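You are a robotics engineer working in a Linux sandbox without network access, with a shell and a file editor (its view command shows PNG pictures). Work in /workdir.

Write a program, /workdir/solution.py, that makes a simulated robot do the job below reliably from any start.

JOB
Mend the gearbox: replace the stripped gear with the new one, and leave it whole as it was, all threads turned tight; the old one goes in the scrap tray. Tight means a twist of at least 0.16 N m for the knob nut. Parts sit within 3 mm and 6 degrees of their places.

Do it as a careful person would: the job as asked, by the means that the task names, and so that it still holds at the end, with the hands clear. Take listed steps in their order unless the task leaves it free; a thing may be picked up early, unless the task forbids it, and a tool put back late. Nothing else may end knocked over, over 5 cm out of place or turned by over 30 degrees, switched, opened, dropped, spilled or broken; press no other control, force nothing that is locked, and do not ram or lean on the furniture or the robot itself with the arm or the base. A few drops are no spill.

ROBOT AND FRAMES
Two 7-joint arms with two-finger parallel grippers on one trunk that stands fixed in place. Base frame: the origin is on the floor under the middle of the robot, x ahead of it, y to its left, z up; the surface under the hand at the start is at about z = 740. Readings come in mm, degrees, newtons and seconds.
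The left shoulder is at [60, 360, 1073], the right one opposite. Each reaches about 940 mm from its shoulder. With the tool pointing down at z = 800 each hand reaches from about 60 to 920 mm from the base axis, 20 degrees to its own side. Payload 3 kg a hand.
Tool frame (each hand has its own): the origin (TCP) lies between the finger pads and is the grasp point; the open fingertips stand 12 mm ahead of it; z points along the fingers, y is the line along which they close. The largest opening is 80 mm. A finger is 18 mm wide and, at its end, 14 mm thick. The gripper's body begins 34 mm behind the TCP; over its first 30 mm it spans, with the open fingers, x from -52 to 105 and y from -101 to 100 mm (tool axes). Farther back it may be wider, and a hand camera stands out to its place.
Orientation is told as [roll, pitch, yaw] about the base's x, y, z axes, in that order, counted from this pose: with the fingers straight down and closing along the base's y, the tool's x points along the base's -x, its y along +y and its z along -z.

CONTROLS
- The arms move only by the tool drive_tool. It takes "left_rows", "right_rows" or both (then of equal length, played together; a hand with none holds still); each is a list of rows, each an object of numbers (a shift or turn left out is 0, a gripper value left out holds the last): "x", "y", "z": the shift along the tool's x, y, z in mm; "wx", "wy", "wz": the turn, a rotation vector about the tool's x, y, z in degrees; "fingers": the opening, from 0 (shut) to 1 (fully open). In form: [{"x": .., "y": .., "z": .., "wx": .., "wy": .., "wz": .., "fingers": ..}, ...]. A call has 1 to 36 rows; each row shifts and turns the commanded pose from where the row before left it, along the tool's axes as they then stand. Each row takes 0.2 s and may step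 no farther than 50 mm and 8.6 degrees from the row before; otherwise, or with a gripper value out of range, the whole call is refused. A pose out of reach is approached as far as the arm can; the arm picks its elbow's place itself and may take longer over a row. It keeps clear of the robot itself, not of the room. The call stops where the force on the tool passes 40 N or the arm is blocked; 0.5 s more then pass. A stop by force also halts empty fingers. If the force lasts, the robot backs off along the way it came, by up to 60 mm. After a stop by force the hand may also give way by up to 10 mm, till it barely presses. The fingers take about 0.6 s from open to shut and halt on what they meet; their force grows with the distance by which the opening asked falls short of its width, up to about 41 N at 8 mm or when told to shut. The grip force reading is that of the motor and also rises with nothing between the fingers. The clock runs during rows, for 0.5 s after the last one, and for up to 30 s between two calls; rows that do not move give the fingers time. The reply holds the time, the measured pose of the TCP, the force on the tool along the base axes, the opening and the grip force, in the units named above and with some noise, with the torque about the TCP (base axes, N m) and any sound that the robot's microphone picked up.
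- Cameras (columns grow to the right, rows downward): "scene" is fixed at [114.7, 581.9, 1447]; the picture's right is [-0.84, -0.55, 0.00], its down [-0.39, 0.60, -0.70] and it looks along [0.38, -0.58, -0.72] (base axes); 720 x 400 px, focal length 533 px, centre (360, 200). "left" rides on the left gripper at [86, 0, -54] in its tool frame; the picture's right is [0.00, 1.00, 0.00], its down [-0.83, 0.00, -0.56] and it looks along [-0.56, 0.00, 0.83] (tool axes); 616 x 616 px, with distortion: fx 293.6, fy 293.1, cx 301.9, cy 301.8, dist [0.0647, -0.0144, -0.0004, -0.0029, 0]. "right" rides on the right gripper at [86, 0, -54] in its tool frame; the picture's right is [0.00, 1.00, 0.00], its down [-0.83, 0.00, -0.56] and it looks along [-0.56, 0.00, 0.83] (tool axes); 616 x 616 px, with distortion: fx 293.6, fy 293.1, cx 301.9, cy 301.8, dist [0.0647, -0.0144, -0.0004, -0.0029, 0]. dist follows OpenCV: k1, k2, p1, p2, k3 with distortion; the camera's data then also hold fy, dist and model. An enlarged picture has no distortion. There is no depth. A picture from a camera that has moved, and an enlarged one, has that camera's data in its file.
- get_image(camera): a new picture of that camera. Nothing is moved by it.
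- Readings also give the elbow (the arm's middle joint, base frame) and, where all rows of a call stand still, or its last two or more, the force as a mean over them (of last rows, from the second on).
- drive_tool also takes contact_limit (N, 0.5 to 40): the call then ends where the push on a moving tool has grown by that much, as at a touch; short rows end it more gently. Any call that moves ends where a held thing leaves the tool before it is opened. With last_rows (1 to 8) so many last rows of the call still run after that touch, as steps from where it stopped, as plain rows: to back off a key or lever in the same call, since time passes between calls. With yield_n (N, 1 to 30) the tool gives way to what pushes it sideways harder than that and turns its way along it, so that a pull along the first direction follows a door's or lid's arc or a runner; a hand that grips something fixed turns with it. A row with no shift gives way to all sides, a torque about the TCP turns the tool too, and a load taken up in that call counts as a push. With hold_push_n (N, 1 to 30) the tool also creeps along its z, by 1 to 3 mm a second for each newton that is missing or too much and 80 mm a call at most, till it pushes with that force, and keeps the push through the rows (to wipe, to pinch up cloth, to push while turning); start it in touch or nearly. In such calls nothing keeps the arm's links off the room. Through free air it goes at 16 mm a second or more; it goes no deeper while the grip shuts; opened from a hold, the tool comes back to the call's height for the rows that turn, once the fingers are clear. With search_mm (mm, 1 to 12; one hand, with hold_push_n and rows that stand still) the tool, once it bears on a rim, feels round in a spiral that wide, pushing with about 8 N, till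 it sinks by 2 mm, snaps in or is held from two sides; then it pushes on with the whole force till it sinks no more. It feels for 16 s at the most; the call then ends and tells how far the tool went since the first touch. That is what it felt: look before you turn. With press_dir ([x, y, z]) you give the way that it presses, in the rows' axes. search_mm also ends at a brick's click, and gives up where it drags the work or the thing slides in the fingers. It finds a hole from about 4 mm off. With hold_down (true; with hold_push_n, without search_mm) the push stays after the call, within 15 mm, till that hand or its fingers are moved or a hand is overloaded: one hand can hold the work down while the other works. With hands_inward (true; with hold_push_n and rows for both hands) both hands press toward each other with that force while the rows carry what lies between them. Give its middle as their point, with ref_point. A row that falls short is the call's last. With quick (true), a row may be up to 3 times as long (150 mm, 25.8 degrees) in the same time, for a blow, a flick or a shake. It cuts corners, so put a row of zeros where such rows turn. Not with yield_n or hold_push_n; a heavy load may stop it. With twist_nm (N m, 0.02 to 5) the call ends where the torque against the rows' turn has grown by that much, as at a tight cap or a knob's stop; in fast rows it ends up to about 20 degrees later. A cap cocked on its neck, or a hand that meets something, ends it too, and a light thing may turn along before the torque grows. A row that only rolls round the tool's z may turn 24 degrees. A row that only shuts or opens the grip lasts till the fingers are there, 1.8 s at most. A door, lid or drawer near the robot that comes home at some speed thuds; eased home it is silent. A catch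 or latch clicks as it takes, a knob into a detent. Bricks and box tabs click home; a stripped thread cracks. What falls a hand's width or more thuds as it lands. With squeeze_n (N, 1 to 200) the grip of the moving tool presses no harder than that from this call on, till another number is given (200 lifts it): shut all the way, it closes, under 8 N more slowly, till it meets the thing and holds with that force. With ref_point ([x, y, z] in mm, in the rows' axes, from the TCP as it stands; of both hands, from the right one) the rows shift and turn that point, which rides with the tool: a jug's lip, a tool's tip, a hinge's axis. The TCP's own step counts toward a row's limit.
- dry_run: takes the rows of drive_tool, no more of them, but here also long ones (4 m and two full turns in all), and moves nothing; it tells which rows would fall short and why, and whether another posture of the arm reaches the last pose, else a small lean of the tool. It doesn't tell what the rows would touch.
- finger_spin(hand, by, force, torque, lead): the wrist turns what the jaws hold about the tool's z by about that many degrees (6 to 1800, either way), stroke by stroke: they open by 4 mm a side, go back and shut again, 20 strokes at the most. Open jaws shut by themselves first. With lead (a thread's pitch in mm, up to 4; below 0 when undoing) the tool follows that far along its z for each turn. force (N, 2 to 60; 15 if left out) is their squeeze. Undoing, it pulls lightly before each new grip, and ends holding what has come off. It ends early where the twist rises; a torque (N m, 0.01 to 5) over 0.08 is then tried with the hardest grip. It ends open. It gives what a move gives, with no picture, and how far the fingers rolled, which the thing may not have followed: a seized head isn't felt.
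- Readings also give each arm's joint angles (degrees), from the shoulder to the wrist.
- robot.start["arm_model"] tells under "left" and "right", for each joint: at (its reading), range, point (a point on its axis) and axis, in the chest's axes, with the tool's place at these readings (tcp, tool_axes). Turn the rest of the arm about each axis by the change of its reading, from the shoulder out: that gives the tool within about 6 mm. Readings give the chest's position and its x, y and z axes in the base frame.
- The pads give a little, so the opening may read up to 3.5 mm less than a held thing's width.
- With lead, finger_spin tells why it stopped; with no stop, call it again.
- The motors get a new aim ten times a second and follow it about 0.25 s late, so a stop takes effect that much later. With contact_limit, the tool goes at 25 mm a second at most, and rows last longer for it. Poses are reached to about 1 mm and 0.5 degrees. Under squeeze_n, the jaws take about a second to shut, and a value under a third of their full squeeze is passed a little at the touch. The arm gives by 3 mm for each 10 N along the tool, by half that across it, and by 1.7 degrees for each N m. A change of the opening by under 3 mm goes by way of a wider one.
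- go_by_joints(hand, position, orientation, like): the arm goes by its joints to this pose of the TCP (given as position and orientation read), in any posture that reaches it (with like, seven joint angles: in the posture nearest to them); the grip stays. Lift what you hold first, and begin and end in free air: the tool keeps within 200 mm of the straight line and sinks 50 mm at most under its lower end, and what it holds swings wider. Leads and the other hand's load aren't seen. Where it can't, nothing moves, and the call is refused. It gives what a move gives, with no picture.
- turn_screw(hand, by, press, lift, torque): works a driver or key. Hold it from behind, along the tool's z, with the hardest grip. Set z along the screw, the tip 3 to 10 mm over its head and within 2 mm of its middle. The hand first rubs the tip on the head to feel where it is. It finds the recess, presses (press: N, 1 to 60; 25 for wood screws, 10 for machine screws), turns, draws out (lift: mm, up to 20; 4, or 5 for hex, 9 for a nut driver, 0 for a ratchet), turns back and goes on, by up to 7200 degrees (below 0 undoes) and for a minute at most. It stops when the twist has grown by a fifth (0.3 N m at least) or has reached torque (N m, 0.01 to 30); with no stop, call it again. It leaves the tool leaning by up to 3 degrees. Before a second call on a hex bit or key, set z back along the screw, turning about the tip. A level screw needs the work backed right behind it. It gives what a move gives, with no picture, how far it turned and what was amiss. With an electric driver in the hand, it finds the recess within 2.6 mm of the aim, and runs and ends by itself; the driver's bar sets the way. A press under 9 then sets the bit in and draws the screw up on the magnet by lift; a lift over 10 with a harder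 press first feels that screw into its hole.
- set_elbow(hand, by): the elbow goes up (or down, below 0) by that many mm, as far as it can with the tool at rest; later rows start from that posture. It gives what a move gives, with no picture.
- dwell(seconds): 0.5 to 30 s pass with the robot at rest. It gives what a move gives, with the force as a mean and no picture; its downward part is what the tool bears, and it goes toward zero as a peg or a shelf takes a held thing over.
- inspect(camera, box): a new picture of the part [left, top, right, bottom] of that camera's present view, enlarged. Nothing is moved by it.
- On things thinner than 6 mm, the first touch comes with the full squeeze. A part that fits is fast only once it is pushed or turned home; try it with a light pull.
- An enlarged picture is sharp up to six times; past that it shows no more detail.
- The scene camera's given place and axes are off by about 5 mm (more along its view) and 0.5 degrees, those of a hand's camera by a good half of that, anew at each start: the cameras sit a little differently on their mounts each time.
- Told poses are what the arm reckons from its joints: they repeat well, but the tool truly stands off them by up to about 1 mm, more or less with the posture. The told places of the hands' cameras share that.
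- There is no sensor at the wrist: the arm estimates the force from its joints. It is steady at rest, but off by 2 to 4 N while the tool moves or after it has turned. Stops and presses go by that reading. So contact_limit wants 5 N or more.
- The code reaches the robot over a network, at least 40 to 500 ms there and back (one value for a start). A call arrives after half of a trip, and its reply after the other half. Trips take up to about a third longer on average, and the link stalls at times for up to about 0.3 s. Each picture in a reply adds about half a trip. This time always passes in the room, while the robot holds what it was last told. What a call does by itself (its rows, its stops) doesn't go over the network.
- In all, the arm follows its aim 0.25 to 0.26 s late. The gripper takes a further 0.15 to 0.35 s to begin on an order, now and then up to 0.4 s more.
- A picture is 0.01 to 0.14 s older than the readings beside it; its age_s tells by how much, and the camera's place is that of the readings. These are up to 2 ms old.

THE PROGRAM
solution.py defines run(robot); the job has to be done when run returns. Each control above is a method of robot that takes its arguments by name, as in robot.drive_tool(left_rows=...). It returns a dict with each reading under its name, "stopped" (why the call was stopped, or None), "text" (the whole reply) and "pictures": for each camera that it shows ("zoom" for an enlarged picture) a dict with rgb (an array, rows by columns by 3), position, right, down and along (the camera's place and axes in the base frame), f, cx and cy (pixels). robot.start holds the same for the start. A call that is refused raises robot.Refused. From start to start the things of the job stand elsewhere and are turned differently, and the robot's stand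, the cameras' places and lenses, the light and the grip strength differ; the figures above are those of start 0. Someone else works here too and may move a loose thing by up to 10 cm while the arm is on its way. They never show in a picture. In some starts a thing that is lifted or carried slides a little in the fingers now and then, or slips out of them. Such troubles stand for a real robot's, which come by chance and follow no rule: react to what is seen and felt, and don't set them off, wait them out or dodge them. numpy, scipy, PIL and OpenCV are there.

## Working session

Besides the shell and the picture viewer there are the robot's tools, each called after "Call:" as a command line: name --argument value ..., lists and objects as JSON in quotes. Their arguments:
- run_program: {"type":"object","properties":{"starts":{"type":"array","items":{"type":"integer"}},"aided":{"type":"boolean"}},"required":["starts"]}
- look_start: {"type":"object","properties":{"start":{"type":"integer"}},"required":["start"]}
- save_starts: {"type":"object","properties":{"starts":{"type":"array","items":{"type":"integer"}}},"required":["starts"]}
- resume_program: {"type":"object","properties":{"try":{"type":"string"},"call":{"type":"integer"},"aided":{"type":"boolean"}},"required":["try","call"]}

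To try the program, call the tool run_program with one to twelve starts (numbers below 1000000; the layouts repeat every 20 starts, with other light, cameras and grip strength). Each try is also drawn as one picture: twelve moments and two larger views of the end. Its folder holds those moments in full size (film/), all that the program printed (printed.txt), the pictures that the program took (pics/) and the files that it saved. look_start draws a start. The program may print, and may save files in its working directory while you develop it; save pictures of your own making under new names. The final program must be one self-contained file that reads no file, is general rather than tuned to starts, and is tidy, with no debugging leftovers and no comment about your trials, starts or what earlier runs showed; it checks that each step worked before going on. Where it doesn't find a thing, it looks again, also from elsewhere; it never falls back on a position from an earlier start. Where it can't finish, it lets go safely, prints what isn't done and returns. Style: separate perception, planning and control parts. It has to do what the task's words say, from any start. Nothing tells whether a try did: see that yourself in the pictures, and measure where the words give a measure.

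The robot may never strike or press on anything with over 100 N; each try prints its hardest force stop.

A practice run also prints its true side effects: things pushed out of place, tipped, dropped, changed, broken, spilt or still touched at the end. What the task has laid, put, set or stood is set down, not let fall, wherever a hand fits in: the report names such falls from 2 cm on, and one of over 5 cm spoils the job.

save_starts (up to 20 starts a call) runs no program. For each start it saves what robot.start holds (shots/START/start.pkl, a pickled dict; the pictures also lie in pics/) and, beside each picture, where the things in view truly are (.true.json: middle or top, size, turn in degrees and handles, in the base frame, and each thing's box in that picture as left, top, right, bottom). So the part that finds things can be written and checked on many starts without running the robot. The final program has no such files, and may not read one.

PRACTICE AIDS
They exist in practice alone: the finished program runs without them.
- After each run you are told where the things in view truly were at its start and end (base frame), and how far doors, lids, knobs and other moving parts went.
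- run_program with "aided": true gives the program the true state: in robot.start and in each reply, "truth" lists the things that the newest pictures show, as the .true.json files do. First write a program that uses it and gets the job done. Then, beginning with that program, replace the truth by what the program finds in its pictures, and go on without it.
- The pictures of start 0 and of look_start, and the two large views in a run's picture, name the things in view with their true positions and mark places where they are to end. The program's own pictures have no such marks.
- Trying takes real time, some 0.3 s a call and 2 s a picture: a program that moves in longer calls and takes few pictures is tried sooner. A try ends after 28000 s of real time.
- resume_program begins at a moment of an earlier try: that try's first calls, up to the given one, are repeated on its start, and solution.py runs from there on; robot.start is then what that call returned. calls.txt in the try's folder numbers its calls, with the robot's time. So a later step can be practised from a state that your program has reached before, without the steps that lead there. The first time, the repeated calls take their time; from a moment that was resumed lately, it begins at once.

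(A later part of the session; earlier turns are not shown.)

```bash
cd /workdir; cat src/70_job.py
```

```text
# ======================================================================================
# Skills: looking, taking, putting and screwing, each with its check
# ======================================================================================

HIGH = 1080.0
RIGHT_REST = hand_pose((400, -480, HIGH), 0.0)
OVERVIEWS = [hand_pose((x, y, HIGH), 0.0) for x, y in ((400, 100), (430, 380), (480, -120), (560, 120))]
HOVER = 32.0                  # over a grasp, for the look before it
STROKE = 190.0                # of the wrist between two grips on a nut
STROKE_LEAD = STROKE / 360 * THREAD_PITCH
SPINNING_GRIP = NUT.grip_width - 3.5
SPINNING_GAP = NUT.grip_width + 12
TIGHT = 0.20                  # N m; the margin over the job's 0.16 covers the reading's noise
SNUG = 0.28                   # N m; what a nut is turned to where the fingers can


class Mechanic:
    def __init__(self, robot):
        self.arm, self.idle_arm = Arm(robot, "left"), Arm(robot, "right")
        self.eye = Eye(robot, self.arm)
        self.bench = Bench()
        self.load = None          # the thing in the hand
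        self.grip = None          # its pose in the tool's axes

    # ---- getting about

    def travel(self, target, opening=None):
        """Up, across and down, clear of all that is known to stand on the table."""
        if self.arm.is_contorted:
            self.arm.unwind(HIGH)
        widest = max(self.arm.opening, opening or 0)
        height = self.bench.travel_height(self.arm.pose, target, widest, self.load, self.grip)
        self.arm.go(at_height(self.arm.pose, height))
        self.arm.go(at_height(target, height), opening)
        self.arm.go(target)

    def rise(self, height):
        self.arm.go(shifted(self.arm.pose, UP * height))

    # ---- looking

    def find_gearbox(self):
        """Finds the gearbox by its cover, and measures it and the camera's mount by its nuts."""
        for arm, rest in ((self.idle_arm, RIGHT_REST), (self.arm, OVERVIEWS[0])):
            arm.go(at_height(arm.pose, max(arm.pose[2, 3], HIGH)))
            arm.go(rest)
        for overview in OVERVIEWS:
            self.arm.go(overview)
            view = self.eye.wide_view()
            cover = self.eye.spot(COVER, view, TABLE_HEIGHT + BOARD_THICKNESS + COVER_SEAT.height)
            if cover is not None:
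                break
        else:
            raise Trouble("the gearbox was not found")
        self.bench.note_gearbox(shifted(cover, -UP * COVER_SEAT.height))
        self.eye.balance_colours(view, self.bench.gearbox)
        first, second = self.eye.calibrate(self._sight_nuts(), np.ptp(COVER_SEAT.places))
        yaw = np.degrees(np.arctan2(*(second - first)[1::-1]))
        self.bench.note_gearbox(level_pose((first + second) / 2 - UP * (NUT_SEATS[0].height + NUT.shape.height), yaw))

    def _sight_nuts(self):
        sightings = []
        for viewpoint in self.bench.calibration_poses():
            self.arm.go(viewpoint)
            for index, nut in enumerate(self.bench.nuts):
                found, view = self.eye.examine(NUT, [nut.pose], 10, LEVEL)
                if found is not None:
                    sightings.append((view, index, apply(found, UP * NUT.shape.height)))
        self.arm.go(self.bench.lookout(self.bench.gearbox[:3, 3], 180))
        if min(sum(index == wanted for _, index, _ in sightings) for wanted in (0, 1)) < 3:
            raise Trouble("the knob nuts were not seen on the gearbox")
        return sightings

    def survey(self):
        """Finds the other things, the bare parts of the board and the leaflet."""
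        bench, views = self.bench, []
        for district in bench.districts():
            self.travel(bench.lookout(district))
            views.append(self.eye.wide_view())
            for thing in (bench.new_gear, bench.tray, bench.rails):
                if thing.pose is None:
                    thing.pose = self.eye.spot(thing.kind, views[-1], bench.level, 2)
        bench.bare = self.eye.bare_board(views, bench.level)
        foot = self.eye.leaflet_foot(views, bench.gearbox)
        if foot is not None:
            bench.note_leaflet(foot)
        for thing in (bench.new_gear, bench.tray):
            if thing.pose is None:
                self.seek(thing)

    def see(self, thing, reach=4.0, freedom=FREE):
        """Tells whether a thing is where it was last seen, and notes its exact pose."""
        covers = [(self.load.kind.shape, self.arm.pose @ self.grip)] if self.load else []
        found, _ = self.eye.examine(thing.kind, [thing.pose], reach, freedom, covers)
        if found is not None:
            thing.pose = found
        return found is not None

    def seek(self, thing):
        """Looks for a thing, first round its last place and then all over the board."""
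        last_place = [] if thing.pose is None else [thing.pose[:3, 3]]
        for places in (last_place, self.bench.districts()):
            found = self._search_round(places, thing)
            if found is not None:
                thing.pose, thing.astray = found, False
                return
        raise Trouble(f"the {thing.name} was not found")

    def _search_round(self, places, thing):
        """Looks round some places for a thing that stands on the board, then for one that lies anyhow."""
        bench, kind, patches = self.bench, thing.kind, []
        twins = [other.pose for other in bench.others(thing) if other.kind.shape is kind.shape]
        for place in places:
            views = []
            for lookout in bench.lookouts_round(place, 210):
                self.travel(lookout, None if self.load else FULL_OPENING)
                views.append(self.eye.wide_view())
                found = self.eye.spot(kind, views[-1], bench.level, taken=twins)
                if found is not None and bench.stands_on_board(kind, found):
                    return found
            if kind.blank:
                patches += self.eye.patches(kind, views, bench.level, twins)[:5]
        patches.sort(key=lambda patch: bench.is_far_from_board(patch[0]))
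        for middle, long_axis in patches[:3 * len(places)]:
            views = []
            for lookout in bench.lookouts_round(middle, 160):
                self.travel(lookout)
                views.append(self.eye.close_view([middle], kind.shape.radius + 25))
            found = self.eye.make_out(kind, middle, long_axis, views)
            if found is not None and all(distance(found, twin) > 8 for twin in twins):
                return found
        return None

    def see_load(self):
        """Measures how the load now sits in the fingers."""
        found = self.eye.in_hand(self.load.kind, self.arm.pose @ self.grip)
        if found is None:
            raise Mishap("it does not sit properly in the fingers")
        self.load.pose = found
        self.grip = inv(self.arm.pose) @ found

    def measure_seat(self, thing):
        """The exact pose of a part's seat, or None; the gearbox has some play in its brackets."""
        seat, gearbox = thing.seat, self.bench.gearbox
        covers = [(other.kind.shape, other.pose) for other in self.bench.others(thing, self.bench.housing)
                  if other.kind.teeth and flat_distance(other.pose, gearbox) < 50]
        pins = []
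        for place in seat.places:
            guess, views = gearbox @ pose((place, 0, seat.height)), []
            for viewpoint in self.bench.pin_viewpoints(guess[:3, 3]):
                self.travel(viewpoint)
                views.append(self.eye.pin_view(seat.pin, guess))
            pins.append(self.eye.locate_pin(seat.pin, guess, views, covers))
            if pins[-1] is None:
                return None
        yaw = yaw_of(gearbox) if len(pins) == 1 else np.degrees(np.arctan2(*(pins[1] - pins[0])[1::-1]))
        return level_pose(np.mean(pins, 0), yaw)

    # ---- taking

    def persist(self, name, step, *things):
        """Does a step; after a mishap it empties the hand and begins again."""
        for _ in range(7):
            try:
                self.empty_hand()
                step(*things)
                return
            except Mishap as mishap:
                print(f"Trying again to {name}: {mishap}.")
        raise Trouble(f"all tries to {name} have failed")

    def empty_hand(self):
        """Sets the load down on the board; if it has slipped out, expects it underneath."""
        if self.load is None:
            return
        if self.arm.held_width is None:
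            below = at_height(self.arm.pose @ self.grip, self.bench.level)
            self.load.pose = level_pose(below[:3, 3], yaw_of(below))
        else:
            tool = self.bench.righting(self.load, self.grip)
            if tool is None:
                raise Trouble(f"there is no free place for the {self.load.name}")
            self.travel(shifted(tool, UP * 30))
            self.arm.feel_to(tool, 3.0, 6.0)
            self.load.pose = self.arm.pose @ self.grip
        self.load.astray = True
        self._let_go()

    def take(self, thing):
        """Ends holding a thing by its top; one that cannot be held so is first freed or stood up."""
        self.bench.bumps.clear()
        for _ in range(16):
            if thing.astray:
                self.seek(thing)
            plan, opening = self.bench.grasp, working_opening(thing.kind)
            if plan(thing) is None:
                plan, opening = self.bench.girth_grasp, girth_opening(thing.kind)
            grasp = plan(thing)
            if grasp is None:
                self._drag_out(thing)
            if grasp is None or not self._hover_over(thing, grasp, opening):
                continue
            if self.bench.is_on_stud(thing):
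                self.unscrew(thing)
                return
            if self._close_on(thing, plan, opening):
                self._lift(thing)
                if plan == self.bench.grasp:
                    return
                self.empty_hand()
        raise Trouble(f"the {thing.name} could not be taken")

    def _hover_over(self, thing, tool, opening):
        """Goes over a thing, and tells whether it still lies there."""
        expected = thing.pose
        try:
            self.travel(shifted(tool, UP * HOVER), opening)
        except Mishap:
            self.bench.bumps.append(tool)
            return False
        thing.astray = not self.see(thing)
        return not thing.astray and distance(thing.pose, expected) < 3

    def _drag_out(self, thing):
        """Sets the fingertips lightly on a hemmed-in part and slides it into the open."""
        tool, shift = self.bench.dragging(thing)
        if not self._hover_over(thing, tool, 0.0):
            return
        if self.arm.feel_to(shifted(tool, 5 * UP), 5.0, 10.0):
            self.arm.feel_to(tool, 1.0, 10.0)
        if distance(self.arm.pose, tool) < 4:
            self.arm.feel_to(shifted(tool, shift), 5.0, 14.0)
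        else:
            self.bench.bumps.append(tool)
        self.rise(HOVER)
        thing.pose, thing.astray = pose((*self.arm.pose[:2, 3], self.bench.level)), True

    def _close_on(self, thing, plan, opening):
        """Goes down round a thing and grips it, unless it has been moved meanwhile."""
        expected, grasp = thing.pose, plan(thing)
        if grasp is None:
            grasp = shifted(self.arm.pose, -UP * HOVER)
        if norm(turn_between(self.arm.pose, grasp)) > 5:
            self.travel(shifted(grasp, UP * HOVER))
        if not self.arm.feel_to(grasp, 5.0, 10.0):
            self.bench.bumps.append(grasp)
        elif self.see(thing) and distance(thing.pose, expected) < 2.5:
            self.arm.settle(at_height(shifted(grasp, thing.pose[:3, 3] - expected[:3, 3]), grasp[2, 3]), 0.5)
            self.arm.close()
            if self.arm.held_width and self.arm.opening < opening - 10:
                self.load, self.grip = thing, inv(self.arm.pose) @ thing.pose
                return True
            self.arm.open(opening)
        self.arm.go(shifted(grasp, UP * HOVER))
        return False

    def _lift(self, thing):
        """Draws the load straight up; if it binds, it is eased by a slight twist."""
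        goal = shifted(self.arm.pose, UP * 26)
        for twist in (0, 2, -2):
            if self.arm.feel_to(turned(goal, turn(z=twist if thing.kind.teeth else 0)), 5.0, 10.0):
                self.see_load()
                return
        self._let_go()
        raise Mishap("it does not come free")

    # ---- putting

    def _let_go(self):
        self.load = None
        self.arm.open(min(self.arm.opening + 18, FULL_OPENING))
        self.rise(HOVER)

    def _plan_placing(self, places):
        tool = self.bench.placing(self.load, self.grip, places)
        if tool is None:
            raise Mishap("held like this, the hand has no room to put it down")
        return tool

    def _lower_onto(self, place):
        """Lowers the load from just over a place, and tells whether it has come to stand there."""
        self.see_load()
        hinge = unspun(self.load.pose)[:3, :3].T
        tool = shifted(turned(self.arm.pose, hinge, self.load.pose[:3, 3]), place[:3, 3] - self.load.pose[:3, 3])
        overhang = max(self.bench.level + 1.8 - lowest_point(finger_boxes(self.arm.opening), tool), 0.0)
        tool = shifted(tool, UP * overhang)
        for _ in range(2):
            self.arm.feel_to(shifted(tool, -0.6 * UP), 3.0, 6.0)
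            if self.arm.pose[2, 3] - tool[2, 3] < 2.5:
                break
        self.see_load()
        return self.load.pose[2, 3] - place[2, 3] < 3 + overhang

    def park(self, thing):
        """Takes a part off the gearbox and sets it down beside it."""
        self.take(thing)
        places = self.bench.parking_places(thing)
        for _ in range(3):
            tool = self._plan_placing(places)
            place = tool @ self.grip
            self.travel(shifted(tool, UP * 22))
            if self._lower_onto(place):
                self._let_go()
                thing.astray = not self.see(thing)
                return
            places = [entry for entry in places if distance(entry[1], place) > 60]
        raise Trouble(f"there is no free place for the {thing.name}")

    def scrap(self, gear):
        """Takes a gear and lays it in the scrap tray, unless it has tumbled in out of the fingers' reach."""
        bench = self.bench
        if gear.astray:
            self.seek(gear)
        if bench.is_in_tray(gear) and bench.grasp(gear) is None:
            return
        self.take(gear)
        for _ in range(5):
            expected = bench.tray.pose
            tool = self._plan_placing(bench.tray_places())
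            place = tool @ self.grip
            self.travel(shifted(tool, UP * 36))
            if not self.see(bench.tray, 6.0, LEVEL):
                self.seek(bench.tray)
            elif flat_distance(bench.tray.pose, expected) < 5 and self._lower_onto(place):
                self._let_go()
                self.check_scrapped(gear)
                return
        raise Trouble(f"the {gear.name} could not be laid in the tray")

    def check_scrapped(self, gear):
        for thing, freedom in ((self.bench.tray, LEVEL), (gear, FREE)):
            if not self.see(thing, 6.0, freedom):
                self.seek(thing)
        if not self.bench.is_in_tray(gear):
            raise Mishap("it does not lie in the tray")

    def _bring_over_seat(self, thing):
        """Takes a part and carries it to just over its pins; returns the measured seat."""
        seat = None if thing.astray else self.measure_seat(thing)
        self.take(thing)
        seat = self.measure_seat(thing) if seat is None else seat
        if seat is None:
            raise Trouble(f"the place for the {thing.name} was not seen in the gearbox")
        tool = self._plan_placing([(0.0, seat)])
        if thing.kind is NUT:
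            tool = turned(tool, turn(z=EASY_YAW + STROKE / 2 - hand_yaw(tool)), seat[:3, 3])
        self.travel(shifted(tool, UP * (thing.seat.pin.height + 13)))
        return seat

    def _align(self, goal):
        """Brings the load to a pose by sight, coming down on it in ever smaller steps."""
        for height, tolerance in ((4.0, 0.3), (1.0, 0.3), (0.5, 0.35), (0.0, 0.45), (0.0, 0.55), (0.0, 0.7)):
            self.see_load()
            now = unspun(self.load.pose) if self.load.kind.teeth else self.load.pose
            wanted = pose(goal[:3, 3]) if self.load.kind.teeth else goal
            ends = [(-self.load.kind.shape.radius, 0, 0), (self.load.kind.shape.radius, 0, 0)]
            miss = np.abs(apply(now, ends) - apply(wanted, ends)).max(0)
            if norm(miss[:2]) < tolerance and miss[2] < 1.8 and tilt_of(now) < 1.2:
                return
            tool = shifted(wanted, UP * height) @ inv(now) @ self.arm.pose
            self.arm.follow(poses_between(self.arm.pose, tool, 4.0, 2.0), rests=1, contact_limit=10)

    def fit(self, thing):
        """Slides a gear or the cover down over its pins, and lets go only once it is seated."""
        seat = self._bring_over_seat(thing)
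        entry = thing.seat.pin.height + 2.0
        for offset in [(0.0, 0.0)] * 2 + list(circle(0.9, corners=6)):
            self._align(shifted(seat, (*offset, entry)))
            if self._push_home(seat):
                self._let_go()
                thing.astray = not self.see(thing)
                if thing.astray or not self.bench.is_seated(thing):
                    raise Mishap("it has not stayed on its seat")
                return
            self.arm.feel_to(shifted(self.arm.pose, UP * (seat[2, 3] + entry + 6 - thing.pose[2, 3])), 5.0, 15.0)
        raise Mishap("it does not slide onto its seat")

    def _push_home(self, seat):
        """Presses the load lightly down; where it catches on a pin or a tooth, wiggles it."""
        thing, stalls = self.load, 0
        gap = thing.pose[2, 3] - seat[2, 3]
        while stalls < 2:
            self.arm.feel_to(shifted(self.arm.pose, -UP * (gap + 0.7)), 2.2, 6.0)
            self.see_load()
            before, gap = gap, thing.pose[2, 3] - seat[2, 3]
            if gap < 1.3:
                return True
            stalls += before - gap < 1.5
            self.arm.follow(wiggle(self.arm.pose, thing.pose[:3, 3], thing.kind.shape.radius, min(gap, 2.5)))
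            self.see_load()
            gap = thing.pose[2, 3] - seat[2, 3]
        return False

    # ---- screwing

    def _aim_at(self, nut, yaw):
        """Looks at a nut on its stud, and gives the pose that grips it on its axis."""
        if not self.see(nut, 3.0, LEVEL):
            raise Mishap("it is no longer on its stud")
        return hand_pose(nut.pose[:3, 3] + UP * (NUT.grip_heights[0] + FINGER_REACH), yaw)

    def _rise_of(self, nut):
        return nut.pose[2, 3] - nut.seat.pose(self.bench.gearbox)[2, 3]

    def unscrew(self, nut):
        """Turns a nut off its stud, and ends holding it."""
        yaw = EASY_YAW - STROKE / 2
        nut.pose = pose(nut.pose[:3, 3])
        hold = self._aim_at(nut, yaw)
        needed = (THREAD_LENGTH - max(self._rise_of(nut) - 1, 0)) / STROKE_LEAD
        self.arm.go(shifted(hold, UP * HOVER), SPINNING_GAP)
        if not self.arm.feel_to(hold, 5.0, 10.0):
            raise Mishap("the fingers met something on the way down")
        for stroke in range(1, int(needed) + 9):
            self.arm.roll(-STROKE, 0 if stroke == 1 else SPINNING_GRIP, -STROKE_LEAD, start=self._aim_at(nut, yaw))
            nut.pose = shifted(nut.pose, UP * STROKE_LEAD)
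            if stroke > needed and self._comes_free(nut):
                return
            self.arm.roll(STROKE, SPINNING_GAP)
        raise Trouble("a knob nut does not come off its stud")

    def _comes_free(self, nut):
        """Lifts the gripped nut a little; it is free if the cover under it stays down."""
        cover, hold = self.bench.cover, self.arm.pose
        end = (nut.seat.places[0], 0, 0)
        if not self.see(cover):
            raise Trouble("the cover was not seen under the knob nut")
        before = cover.pose
        self.arm.follow(poses_between(hold, shifted(hold, UP * 4.5), 1.6, 2.0), rests=1)
        free = (self.arm.pose[2, 3] - hold[2, 3] > 2.5 and self.see(cover)
                and apply(cover.pose, end)[2] - apply(before, end)[2] < 1.5)
        cover.pose = before
        if free:
            self.load, self.grip = nut, inv(hold) @ nut.pose
            self.arm.close()
            self._lift(nut)
        else:
            self.arm.follow(poses_between(self.arm.pose, shifted(self.arm.pose, -UP * 4.5), 1.6, 2.0))
        return free

    def screw_on(self, nut):
        """Starts a nut on its stud, runs it down and turns it tight."""
        yaw = EASY_YAW + STROKE / 2
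        self._start_thread(nut)
        for stroke in range(18):
            hold = self._aim_at(nut, yaw)
            nearly_down = (stroke + 2) * STROKE_LEAD > THREAD_LENGTH
            if self._rise_of(nut) < STROKE_LEAD * (2 if nearly_down else 1):
                self._tighten(nut, yaw)
                return
            if stroke > 3 and self._rise_of(nut) > THREAD_LENGTH - 1:
                break
            self.arm.roll(STROKE, SPINNING_GRIP, STROKE_LEAD, start=hold)
            self.arm.roll(hand_yaw(self.arm.pose) - yaw, SPINNING_GAP)
        raise Mishap("its thread has not caught")

    def _start_thread(self, nut):
        """Sets the nut on the stud's end and gives it a first turn under a light push."""
        seat = self._bring_over_seat(nut)
        self._align(shifted(seat, UP * (nut.seat.pin.height + 2.0)))
        start = shifted(self.arm.pose, UP * (seat[2, 3] + THREAD_LENGTH - 1.0 - nut.pose[2, 3]))
        first_turn = [shifted(turned(start, turn(z=-angle), nut.pose[:3, 3]), -UP * angle / 180)
                      for angle in np.arange(0, 130, ROW_TWIST)]
        self.arm.follow(poses_between(self.arm.pose, start, 1.5, 2.0) + first_turn)
        self.load, self.arm.held_width = None, None
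        nut.pose = pose(seat[:3, 3] + UP * THREAD_LENGTH)
        self.arm.open(SPINNING_GAP)
        self.arm.go(self._aim_at(nut, EASY_YAW + STROKE / 2))

    def _tighten(self, nut, yaw):
        """Turns slowly until the twist rises, and measures the twist that the nut then bears."""
        twist = 0.0
        for _ in range(10):
            enough = TIGHT if twist >= TIGHT else SNUG
            self.arm.roll(STROKE, 0, STROKE_LEAD, 6.0, self._aim_at(nut, yaw), twist_nm=SNUG)
            twist = self.arm.twist_and_release(6.0, SPINNING_GAP)
            if twist >= enough and self.see(nut, 3.0, LEVEL) and self.bench.is_seated(nut):
                print(f"knob nut: tight at {twist:.2f} N m")
                self.rise(HOVER)
                return
            self.arm.roll(hand_yaw(self.arm.pose) - yaw, SPINNING_GAP)
        raise Trouble("a knob nut does not get tight")

    # ---- ending

    def check_work(self):
        bench = self.bench
        self.travel(bench.lookout(bench.tray.pose[:3, 3], 130), FULL_OPENING)
        try:
            self.check_scrapped(bench.old_gear)
        except Mishap:
            self.scrap(bench.old_gear)
        self.travel(bench.lookout(bench.gearbox[:3, 3], 170), FULL_OPENING)
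        for thing in (bench.cover, *bench.nuts):
            if not (self.see(thing) and bench.is_seated(thing)):
                raise Trouble(f"the {thing.name} was not seen in its place")

    def withdraw(self):
        """Sets down what is still in the hand, and takes the hand clear."""
        try:
            self.empty_hand()
        except Mishap:
            self.empty_hand()
        self.arm.open(min(self.arm.opening + 12, FULL_OPENING))
        self.arm.go(at_height(self.arm.pose, HIGH - 40))


# ======================================================================================
# The job
# ======================================================================================

def run(robot):
    mechanic = Mechanic(robot)
    bench = mechanic.bench
    steps = [
        ("find the gearbox", mechanic.find_gearbox),
        ("find the new gear and the scrap tray", mechanic.survey),
        ("take off the first knob nut", mechanic.park, bench.nuts[0]),
        ("take off the second knob nut", mechanic.park, bench.nuts[1]),
        ("take off the cover", mechanic.park, bench.cover),
        ("take out the orange gear", mechanic.park, bench.orange_gear),
        ("lay the stripped gear in the scrap tray", mechanic.scrap, bench.old_gear),
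        ("fit the new gear", mechanic.fit, bench.new_gear),
        ("put the orange gear back", mechanic.fit, bench.orange_gear),
        ("put the cover back", mechanic.fit, bench.cover),
        ("screw the first knob nut tight", mechanic.screw_on, bench.nuts[0]),
        ("screw the second knob nut tight", mechanic.screw_on, bench.nuts[1]),
        ("check the finished work", mechanic.check_work),
    ]
    try:
        while steps:
            mechanic.persist(*steps[0])
            del steps[0]
        print("The gearbox is mended, and the stripped gear lies in the scrap tray.")
    except (Trouble, robot.Refused) as trouble:
        print(f"Stopped: {trouble}. Not done: {'; '.join(name for name, *_ in steps)}.")
    try:
        mechanic.withdraw()
    except (Trouble, Mishap, robot.Refused) as trouble:
        print(f"The hand could not be taken clear: {trouble}.")
```

```bash
cd /workdir; cat src/60_arm.py src/50_plan.py
```

```text
# ======================================================================================
# Control: one arm and its fingers
# ======================================================================================

ROWS_PER_CALL = 36
ROW_TWIST = 8.0               # degrees a row may turn; a pure roll may go faster
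ROW_ROLL = 23.8


class Arm:
    def __init__(self, robot, side):
        self.robot, self.side = robot, side
        self.held_width = None
        self.fell_short = False
        self._read(robot.start)

    def _read(self, reply):
        tilt = Rotation.from_euler("xyz", reply[f"{self.side}_orientation"], degrees=True).as_matrix()
        self.pose = turned(hand_pose(reply[f"{self.side}_position"], 0.0), tilt)
        self.opening = reply[f"{self.side}_gripper_width"]
        self.joints = reply[f"{self.side}_joint angles"]
        self.torque = reply[f"{self.side}_ft_torque"][2]
        if self.held_width and (self.opening < 0.6 * self.held_width or "left the tool" in str(reply["stopped"])):
            self.held_width = None
            raise Mishap("it slipped out of the fingers")

    def _drive(self, rows, **limits):
        """Plays the rows, and tells whether they ran to their end."""
        for first in range(0, len(rows), ROWS_PER_CALL):
            reply = self.robot.drive_tool(**{f"{self.side}_rows": rows[first:first + ROWS_PER_CALL]}, **limits)
            self._read(reply)
            if reply["stopped"]:
                return False
        return True

    def _rows(self, path):
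        rows = []
        for start, end in zip([self.pose, *path], path):
            step = [*apply(inv(start), end[:3, 3]), *turn_between(start, end)]
            rows.append(dict(zip(("x", "y", "z", "wx", "wy", "wz"), map(float, step))))
        return rows

    @staticmethod
    def _fingers(opening):
        return {"fingers": float(opening / FULL_OPENING)}

    def follow(self, path, rests=0, **limits):
        """Goes through the poses, and tells whether it got through without a stop."""
        return self._drive(self._rows(path) + [{"z": 0.0}] * rests, **limits)

    def go(self, target, opening=None):
        """Goes straight to a pose through free air."""
        for attempt in range(4):
            if opening is None and distance(self.pose, target) < 2 and norm(turn_between(self.pose, target)) < 1:
                return
            rows = self._rows(poses_between(self.pose, target, 28 if self.held_width else 42, ROW_TWIST))
            if opening is not None:
                rows[0].update(self._fingers(opening))
                opening = None
            unhindered = self._drive(rows + [{"z": 0.0}], **({"contact_limit": 12} if attempt else {}))
        if distance(self.pose, target) > 6 or norm(turn_between(self.pose, target)) > 6:
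            if unhindered:
                self.fell_short = True
                raise Mishap(f"the {self.side} arm did not reach")
            raise Trouble(f"something is in the way of the {self.side} hand")

    @property
    def is_contorted(self):
        """Whether the upper arm or the forearm has wound itself up, which leads to the joints' ends."""
        return self.fell_short or abs(self.joints[2]) > 65 or abs(self.joints[4]) > 110

    def unwind(self, height):
        """Takes the hand up into free air, and from there by the joints into a plain posture."""
        x, y = unit(self.pose[:2, 3] - SHOULDER)
        aloft = turned(at_height(self.pose, height), swing(self.pose[:3, 2], np.array([x, y, -1.5])))
        self.follow(poses_between(self.pose, aloft, 28, ROW_TWIST))
        if self.pose[2, 3] < height - 150:
            raise Trouble(f"the {self.side} arm cannot get up")
        like = [-np.degrees(np.arctan2(y, x)), 10, 0, self.joints[3], 0, 55, -45]
        self.fell_short = False
        self._read(self.robot.go_by_joints(hand=self.side, position=aloft[:3, 3].tolist(),
                                           orientation=[0.0, 0.0, EASY_YAW], like=list(map(float, like))))

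    def feel_to(self, target, step, force):
        """Goes slowly to a pose, and tells whether it got there without meeting anything."""
        return self.follow(poses_between(self.pose, target, step, 4.0), contact_limit=force)

    def settle(self, target, tolerance=0.35):
        """Takes out the last fraction of a millimetre."""
        for _ in range(4):
            if flat_distance(self.pose, target) < tolerance and distance(self.pose, target) < 2 * tolerance:
                return
            self.follow(poses_between(self.pose, target, 4.0, 2.0))

    def _set_fingers(self, opening):
        """Fingers that scrape on something are halted; they get a little more room and try again."""
        for _ in range(3):
            if self._drive([self._fingers(opening)]):
                return
            self.follow([shifted(self.pose, 0.8 * UP)])
        raise Trouble("the fingers are blocked")

    def close(self):
        self._set_fingers(0)
        self.held_width = self.opening if self.opening > 3 else None

    def open(self, opening):
        self.held_width = None
        self._set_fingers(opening)

    def roll(self, degrees, opening, sink=0.0, pace=ROW_ROLL, start=None, **limits):
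        """From a pose near by, sets the fingers and rolls the wrist, clockwise as seen from above."""
        count = int(abs(degrees) / pace) + 1
        rows = [] if start is None else self._rows(poses_between(self.pose, start, 4.0, ROW_TWIST))
        rows += [self._fingers(opening)] + [{"wz": degrees / count, "z": sink / count}] * count
        return self._drive(rows, **limits)

    def twist_and_release(self, degrees, opening):
        """Rolls a little further and lets go; returns the twist that was let go, free of drift."""
        self._drive([{"wz": degrees}])
        loaded = self.torque
        self.open(opening)
        return loaded - self.torque


# ======================================================================================
# Planning: where the hand has room
# ======================================================================================

SHOULDER = np.array([60.0, 360.0])
WRIST = (0.0, 0.0, -250.0)    # in tool axes
EASY_REACH = (360.0, 760.0)   # of the wrist from the shoulder, seen from above
AMPLE_ROOM = 9.0
TRAVEL_ROOM = 12.0
HAND_TURNS = span(120, 15)
HAND_LEANS = (0, 4, -4, 8, -8, 14, -14, 20, -20)
STEEP_LEANS = np.arange(-32.0, 57.0, 4.0)


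def gap_to(boxes, points):
    """The least distance between some boxes and some points."""
    gaps = [norm(np.maximum(np.maximum(low - points, points - high), 0), axis=1) for low, high in boxes]
    return np.min(gaps, initial=100.0)


def lowest_point(boxes, tool):
    return min(apply(tool, grid(*box.T))[:, 2].min() for box in boxes)


def strain(tool):
    """What a pose costs in twist of the wrist and stretch of the arm, weighed as mm of room."""
    reach = norm(apply(tool, WRIST)[:2] - SHOULDER)
    twist = abs(hand_yaw(tool) - EASY_YAW)
    return twist / 90 + max(twist - 110, 0) / 5 + abs(reach - np.clip(reach, *EASY_REACH)) / 8


def wiggle(tool, pivot, radius, depth):
    """Poses that stir and twist a part of this radius a little, while they press it down by depth."""
    path = []
    for share in np.linspace(0, 1, 17)[1:]:
        angle, size = 4 * np.pi * share, min(4 * share, 0.75, 4 - 4 * share)
        twisted = turned(tool, turn(z=np.degrees(1.1 / radius) * np.sin(angle / 2)), pivot)
        path.append(shifted(twisted, (size * np.cos(angle), size * np.sin(angle), -depth * min(2 * share, 1))))
    return path


def working_opening(kind):
    return kind.grip_width + 18


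def girth_opening(kind):
    return 2 * kind.shape.half[1] + 16


class Bench:
    """What is known of the things on the table, and the plans that follow from it."""

    def __init__(self):
        self.housing = Thing("gearbox", HOUSING)
        self.nuts = [Thing("knob nut", NUT, seat) for seat in NUT_SEATS]
        self.cover = Thing("cover", COVER, COVER_SEAT)
        self.orange_gear = Thing("orange gear", ORANGE_GEAR, ORANGE_SEAT)
        self.old_gear = Thing("stripped gear", OLD_GEAR, MIDDLE_SEAT)
        self.new_gear = Thing("new gear", NEW_GEAR, MIDDLE_SEAT)
        self.blue_gear = Thing("blue gear", BLUE_GEAR)
        self.tray = Thing("scrap tray", TRAY)
        self.rails = Thing("cover rest", RAILS)
        self.things = [self.housing, *self.nuts, self.cover, self.orange_gear, self.old_gear,
                       self.new_gear, self.blue_gear, self.tray, self.rails]
        self.leaflet = np.empty((0, 3))
        self.bare = None          # a map of how far each cell lies inside the bare board
        self.bumps = []           # tool poses on the way to which the hand has met something

    @property
    def gearbox(self):
        return self.housing.pose

    @property
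    def level(self):
        """The height of the board."""
        return self.gearbox[2, 3]

    def note_gearbox(self, gearbox):
        """Enters the gearbox, still whole, at this pose."""
        self.housing.pose = gearbox
        self.blue_gear.pose = gearbox @ BLUE_GEAR_PLACE
        for thing in (*self.nuts, self.cover, self.orange_gear, self.old_gear):
            thing.pose = thing.seat.pose(gearbox)

    def note_leaflet(self, foot):
        points = grid([-3.0], span(400, 8), np.arange(0, LEAFLET_HEIGHT, 6))
        points[:, 0] += LEAFLET_LEAN * points[:, 2]
        self.leaflet = apply(foot, points)

    def others(self, *without):
        return [thing for thing in self.things if thing not in without and thing.pose is not None]

    def is_seated(self, thing):
        seat = thing.seat.pose(self.gearbox)
        return (flat_distance(thing.pose, seat) < 3.5 and abs(thing.pose[2, 3] - seat[2, 3]) < 2.0
                and tilt_of(thing.pose) < 4.0)

    def is_on_stud(self, thing):
        """Whether a thing is a nut that may be in its thread, and not just perched askew on the stud's end."""
        seat = thing.seat.pose(self.gearbox)
        return (thing.kind is NUT and flat_distance(thing.pose, seat) < 5
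                and (tilt_of(thing.pose) < 2.5 or thing.pose[2, 3] - seat[2, 3] < THREAD_LENGTH - 1))

    def stands_on_board(self, kind, frame):
        return abs(frame[2, 3] - self.level) < 3.5 * kind.detail

    def is_in_tray(self, thing):
        skin = apply(inv(self.tray.pose) @ thing.pose, thing.kind.shape.skin)
        return bool((np.abs(skin[:, :2]) < TRAY.shape.half).all()) and skin[:, 2].min() < TRAY_FLOOR + 6

    def board_points(self):
        return grid(MAP_X[::2], MAP_Y[::2], [self.level])[self.bare[::2, ::2].ravel() > 0]

    def is_far_from_board(self, point):
        return norm(self.board_points()[:, :2] - point[:2], axis=1).min() > 60

    def obstacles(self, without):
        return np.vstack([self.leaflet] + [apply(thing.pose, thing.kind.shape.skin)
                                           for thing in self.others(without)])

    @staticmethod
    def _near(points, tool):
        """The points within the hand's sweep, in tool axes."""
        return apply(inv(tool), points[norm(points[:, :2] - tool[:2, 3], axis=1) < 170])

    def _roomiest(self, options, points, opening, floor=-np.inf):
        """Of options (cost, tool pose), the pose with most room among the points for its cost, or None."""
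        fingers = finger_boxes(opening)
        best, best_merit = None, -np.inf
        for cost, tool in sorted(options, key=lambda option: option[0]):
            if AMPLE_ROOM - cost <= best_merit:
                break
            room = min(8 * (lowest_point(fingers, tool) - floor), lowest_point(BODY_BOXES, tool) - self.level)
            if room > 1:
                near = self._near(points, tool)
                room = min(room, 4 * gap_to(fingers, near), gap_to(BODY_BOXES, near), AMPLE_ROOM)
                room -= 3 * sum(distance(tool, bump) + norm(turn_between(tool, bump)) < 20 for bump in self.bumps)
            if room > 1 and room - cost > best_merit:
                best, best_merit = tool, room - cost
        return best

    def _best_grasp(self, options, thing, points, opening):
        """The roomiest way to take a thing; for one that has fallen off the board, that is in the way too."""
        floor = min(self.level, apply(thing.pose, thing.kind.shape.skin)[:, 2].min() + 1)
        if floor < self.level - BOARD_THICKNESS / 2:
            points = np.vstack([points, self.board_points()])
        return self._roomiest(options, points, opening, floor)

    def grasp(self, thing):
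        """The tool's pose for taking a thing by its top, as it is held for the work; or None."""
        kind = thing.kind
        if tilt_of(thing.pose) > 50:
            return None
        base = pose(thing.pose[:3, 3]) if tilt_of(thing.pose) < 3 else unspun(thing.pose)
        if kind.teeth:
            stances = grid(EASY_YAW + HAND_TURNS, HAND_LEANS)
        else:
            stances = grid(yaw_of(inv(base) @ thing.pose) + np.array([0, 180]), [0])
        options = []
        for rank, height in enumerate(kind.grip_heights):
            for yaw, lean in stances:
                hand = hand_pose((0, 0, 0), yaw, lean)
                tool = base @ shifted(hand, UP * (height - lowest_point(finger_boxes(0), hand)))
                options.append((strain(tool) + 0.8 * abs(lean) ** 0.5 + 1.5 * rank, tool))
        return self._best_grasp(options, thing, self.obstacles(thing), working_opening(kind))

    def girth_grasp(self, thing):
        """The tool's pose for taking a toppled or hemmed-in part across its width; or None.

        The hand leans so that, by leaning the other way, it can set the part down more upright.
        """
        shape = thing.kind.shape
        square_to = thing.pose[:3, 2 if thing.kind.teeth else 0]
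        uprights = np.array([hand_pose((0, 0, 0), 0.0, lean)[2, :3] for lean in STEEP_LEANS[2:-2]])
        options = []
        for yaw, lean in grid(EASY_YAW + span(150, 10), STEEP_LEANS):
            hand = hand_pose(apply(thing.pose, shape.middle), yaw, lean)
            skew = hand[:3, 1] @ square_to
            if abs(skew) < 0.45:
                hand = turned(hand, swing(hand[:3, 1], hand[:3, 1] - skew * square_to))
                tilt_left = np.degrees(np.arccos(min(max(uprights @ hand[:3, :3].T @ thing.pose[:3, 2]), 1.0)))
                farthest_back = FINGER_REACH - 3.5 + abs(hand[:3, 2] @ thing.pose[:3, 2]) * shape.thickness / 2
                options += [(strain(hand) + tilt_left / 2.5 + abs(lean) / 30 + back / 3, hand @ pose((0, 0, -back)))
                            for back in np.linspace(0, farthest_back, 8)]
        return self._best_grasp(options, thing, self.obstacles(None), girth_opening(thing.kind))

    def _ways_out(self, thing):
        """Shifts that slide a part over the board without running it into anything, the most freeing first."""
        outline = apply(thing.pose, thing.kind.shape.skin)
        taken, board = (cKDTree(points[:, :2]) for points in (self.obstacles(thing), self.board_points()))
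        before = np.minimum(taken.query(outline[:, :2])[0], 50)
        ways = []
        for heading in circle(1.0, corners=24) @ self.gearbox[:3, :2].T:
            for length in np.arange(5.0, 2 * thing.kind.shape.radius + 20, 5.0):
                moved = (outline + length * heading)[:, :2]
                gaps = np.minimum(taken.query(moved)[0], 50)
                if (gaps < 3).sum() > (before < 3).sum() or board.query(moved.mean(0))[0] > 30:
                    break
                ways.append((gaps.mean() - before.mean() - length / 100, length * heading))
        return [shift for gain, shift in sorted(ways, key=lambda way: -way[0]) if gain > 0]

    def dragging(self, thing):
        """For a part that the fingers cannot get round: a pose for the shut fingers, and a shift that frees it.

        They stand on top of a round part, and hook into the cover's middle window with one edge.
        """
        skin, middle = (apply(thing.pose, points) for points in (thing.kind.shape.skin, thing.kind.shape.middle))
        if thing.kind.teeth:
            middle[2] = skin[norm(skin[:, :2] - middle[:2], axis=1) < 10, 2].max() - 1
            stances = grid(EASY_YAW + HAND_TURNS, span(24, 8))
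        else:
            middle[2] = max(middle[2], self.level + 2)
            stances = grid(yaw_of(thing.pose) + np.array([-90, 90]), [-24, -16, 16, 24])
        options = []
        for yaw, lean in stances:
            tool = hand_pose(middle, yaw, lean) @ pose((8 * np.sign(lean), 0, -FINGER_REACH))
            options.append((strain(tool) + abs(lean) / 8, tool))
        points = self.obstacles(thing)
        for shift in self._ways_out(thing)[:40:2]:
            passed = np.vstack([points - share * shift for share in np.linspace(0, 1, int(norm(shift) / 12) + 2)])
            tool = self._roomiest(options, passed, 0.0)
            if tool is not None:
                return tool, shift
        raise Trouble(f"the hand has no room to take the {thing.name}")

    def placing(self, thing, grip, places):
        """The tool's pose that puts a thing, held at grip, at the best of some (cost, pose); or None."""
        options = []
        for cost, place in places:
            tool = place @ inv(grip)
            twists = EASY_YAW + HAND_TURNS - hand_yaw(tool) if thing.kind.teeth else [0.0]
            tools = [turned(tool, turn(z=twist), place[:3, 3]) for twist in twists]
            options += [(cost + strain(each), each) for each in tools]
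        return self._roomiest(options, self.obstacles(thing), working_opening(thing.kind))

    def righting(self, thing, grip):
        """The tool's pose that sets a part, however it is held, on the board as upright as can be."""
        options = []
        places = self.board_places(thing)[:24]
        for yaw, lean in grid(EASY_YAW + span(90, 30), STEEP_LEANS):
            hand = hand_pose((0, 0, 0), yaw, lean)
            lowest = min(apply(hand @ grip, thing.kind.shape.skin)[:, 2].min(), lowest_point(finger_boxes(0), hand) - 1.5)
            tools = [(cost, shifted(hand, place[:3, 3] - UP * lowest)) for cost, place in places]
            options += [(cost + strain(tool) + tilt_of(hand @ grip) / 2.5, tool) for cost, tool in tools]
        return self._roomiest(options, self.obstacles(thing), girth_opening(thing.kind))

    def board_places(self, thing):
        """Free places on the board for a part, as (cost, pose), the nearest to its seat first."""
        home = thing.seat.pose(self.gearbox)
        taken = cKDTree(self.obstacles(thing)[:, :2])
        places = []
        for spot in grid(span(330, 15), span(180, 15), [0.0]):
            place = self.gearbox @ pose(spot)
            outline = apply(place, thing.kind.shape.skin[::4])
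            if self.bare[map_cells(outline)].min() > 14:
                elbow_room = taken.query(outline[:, :2])[0].min()
                if elbow_room > 20:
                    way = flat_distance(place, home) + 1.3 * abs(spot[1])
                    places.append((way / 80 + max(45 - elbow_room, 0) / 10, place))
        return sorted(places, key=lambda entry: entry[0])[:150]

    def parking_places(self, thing):
        """Free places for a part, as (cost, pose); the cover has its rails."""
        places = self.board_places(thing)
        if thing is self.cover and self.rails.pose is not None:
            for spot in grid(span(27, 9), span(10, 5), [RAILS.shape.height]):
                rest = self.rails.pose @ pose(spot)
                if self._is_free(thing.kind.shape, rest, thing):
                    places += [(norm(spot[:2] / [30, 10]) - 5, place) for place in spun(rest, 360, 2)]
        return places

    def _is_free(self, shape, place, thing):
        box = np.array([[*-shape.half, 0], [*shape.half, shape.height]])
        return all(gap_to([box], apply(inv(place) @ other.pose, other.kind.shape.skin)) > 5
                   for other in self.others(thing, self.rails))

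    def tray_places(self):
        return [(norm(spot[:2]) / 25, self.tray.pose @ pose(spot))
                for spot in grid(span(30, 10), span(14, 7), [TRAY_FLOOR])]

    def travel_height(self, start, end, opening, load, grip):
        """The lowest height at which the hand and its load pass freely from one pose to another."""
        boxes = [*BODY_BOXES, *finger_boxes(opening)]
        if load is not None:
            held = apply(grip, load.kind.shape.skin)
            boxes.append(np.array([held.min(0), held.max(0)]))
        points = self.obstacles(load)
        path = [start, *poses_between(start, end, 15.0, 8.0)]
        height = max(start[2, 3], end[2, 3])
        for tool in path:
            while gap_to(boxes, self._near(points, at_height(tool, height))) < TRAVEL_ROOM:
                height += 4
        return height

    def calibration_poses(self):
        """Poses that show the knob nuts from well-spread directions."""
        stances = (((0, 30, 140), 90, 0), ((-45, 0, 150), 0, 24), ((-45, 0, 140), 0, 0),
                   ((-70, 0, 150), 0, -22), ((0, -30, 140), -90, 0))
        return [self.gearbox @ hand_pose(*stance) for stance in stances]

    def lookout(self, point, height=250.0):
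        """A pose within easy reach from which the camera looks down on a point's surroundings."""
        tool = hand_pose((*point[:2], self.level + height), EASY_YAW)
        offset = apply(tool, (0.4 * height - 65, 0, 0))[:2] - SHOULDER
        tool[:2, 3] = SHOULDER + offset * np.clip(norm(offset), *EASY_REACH) / norm(offset)
        return tool

    def lookouts_round(self, point, height):
        """Three poses from which the camera sees a point's surroundings from different sides."""
        middle = self.lookout(point, height)
        ring = [shifted(middle, (x, y, 0)) for y, x in circle(0.36 * height, corners=3)]
        while min(gap_to(BODY_BOXES, self._near(self.leaflet, tool)) for tool in ring) < 2 * TRAVEL_ROOM:
            ring = [shifted(tool, (-10, 0, 0)) for tool in ring]
        return ring

    def districts(self):
        """Points that, with their surroundings, make up the board."""
        return [self.gearbox[:3, 3] + (0, offset, 0) for offset in (-200, 20, 240)]

    def pin_viewpoints(self, place):
        """Two poses that show a pin in the gearbox from either side."""
        above = hand_pose((*place[:2], self.level + 112), EASY_YAW)
        return [above @ pose((-30, side, 0)) for side in (-40, 40)]
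```

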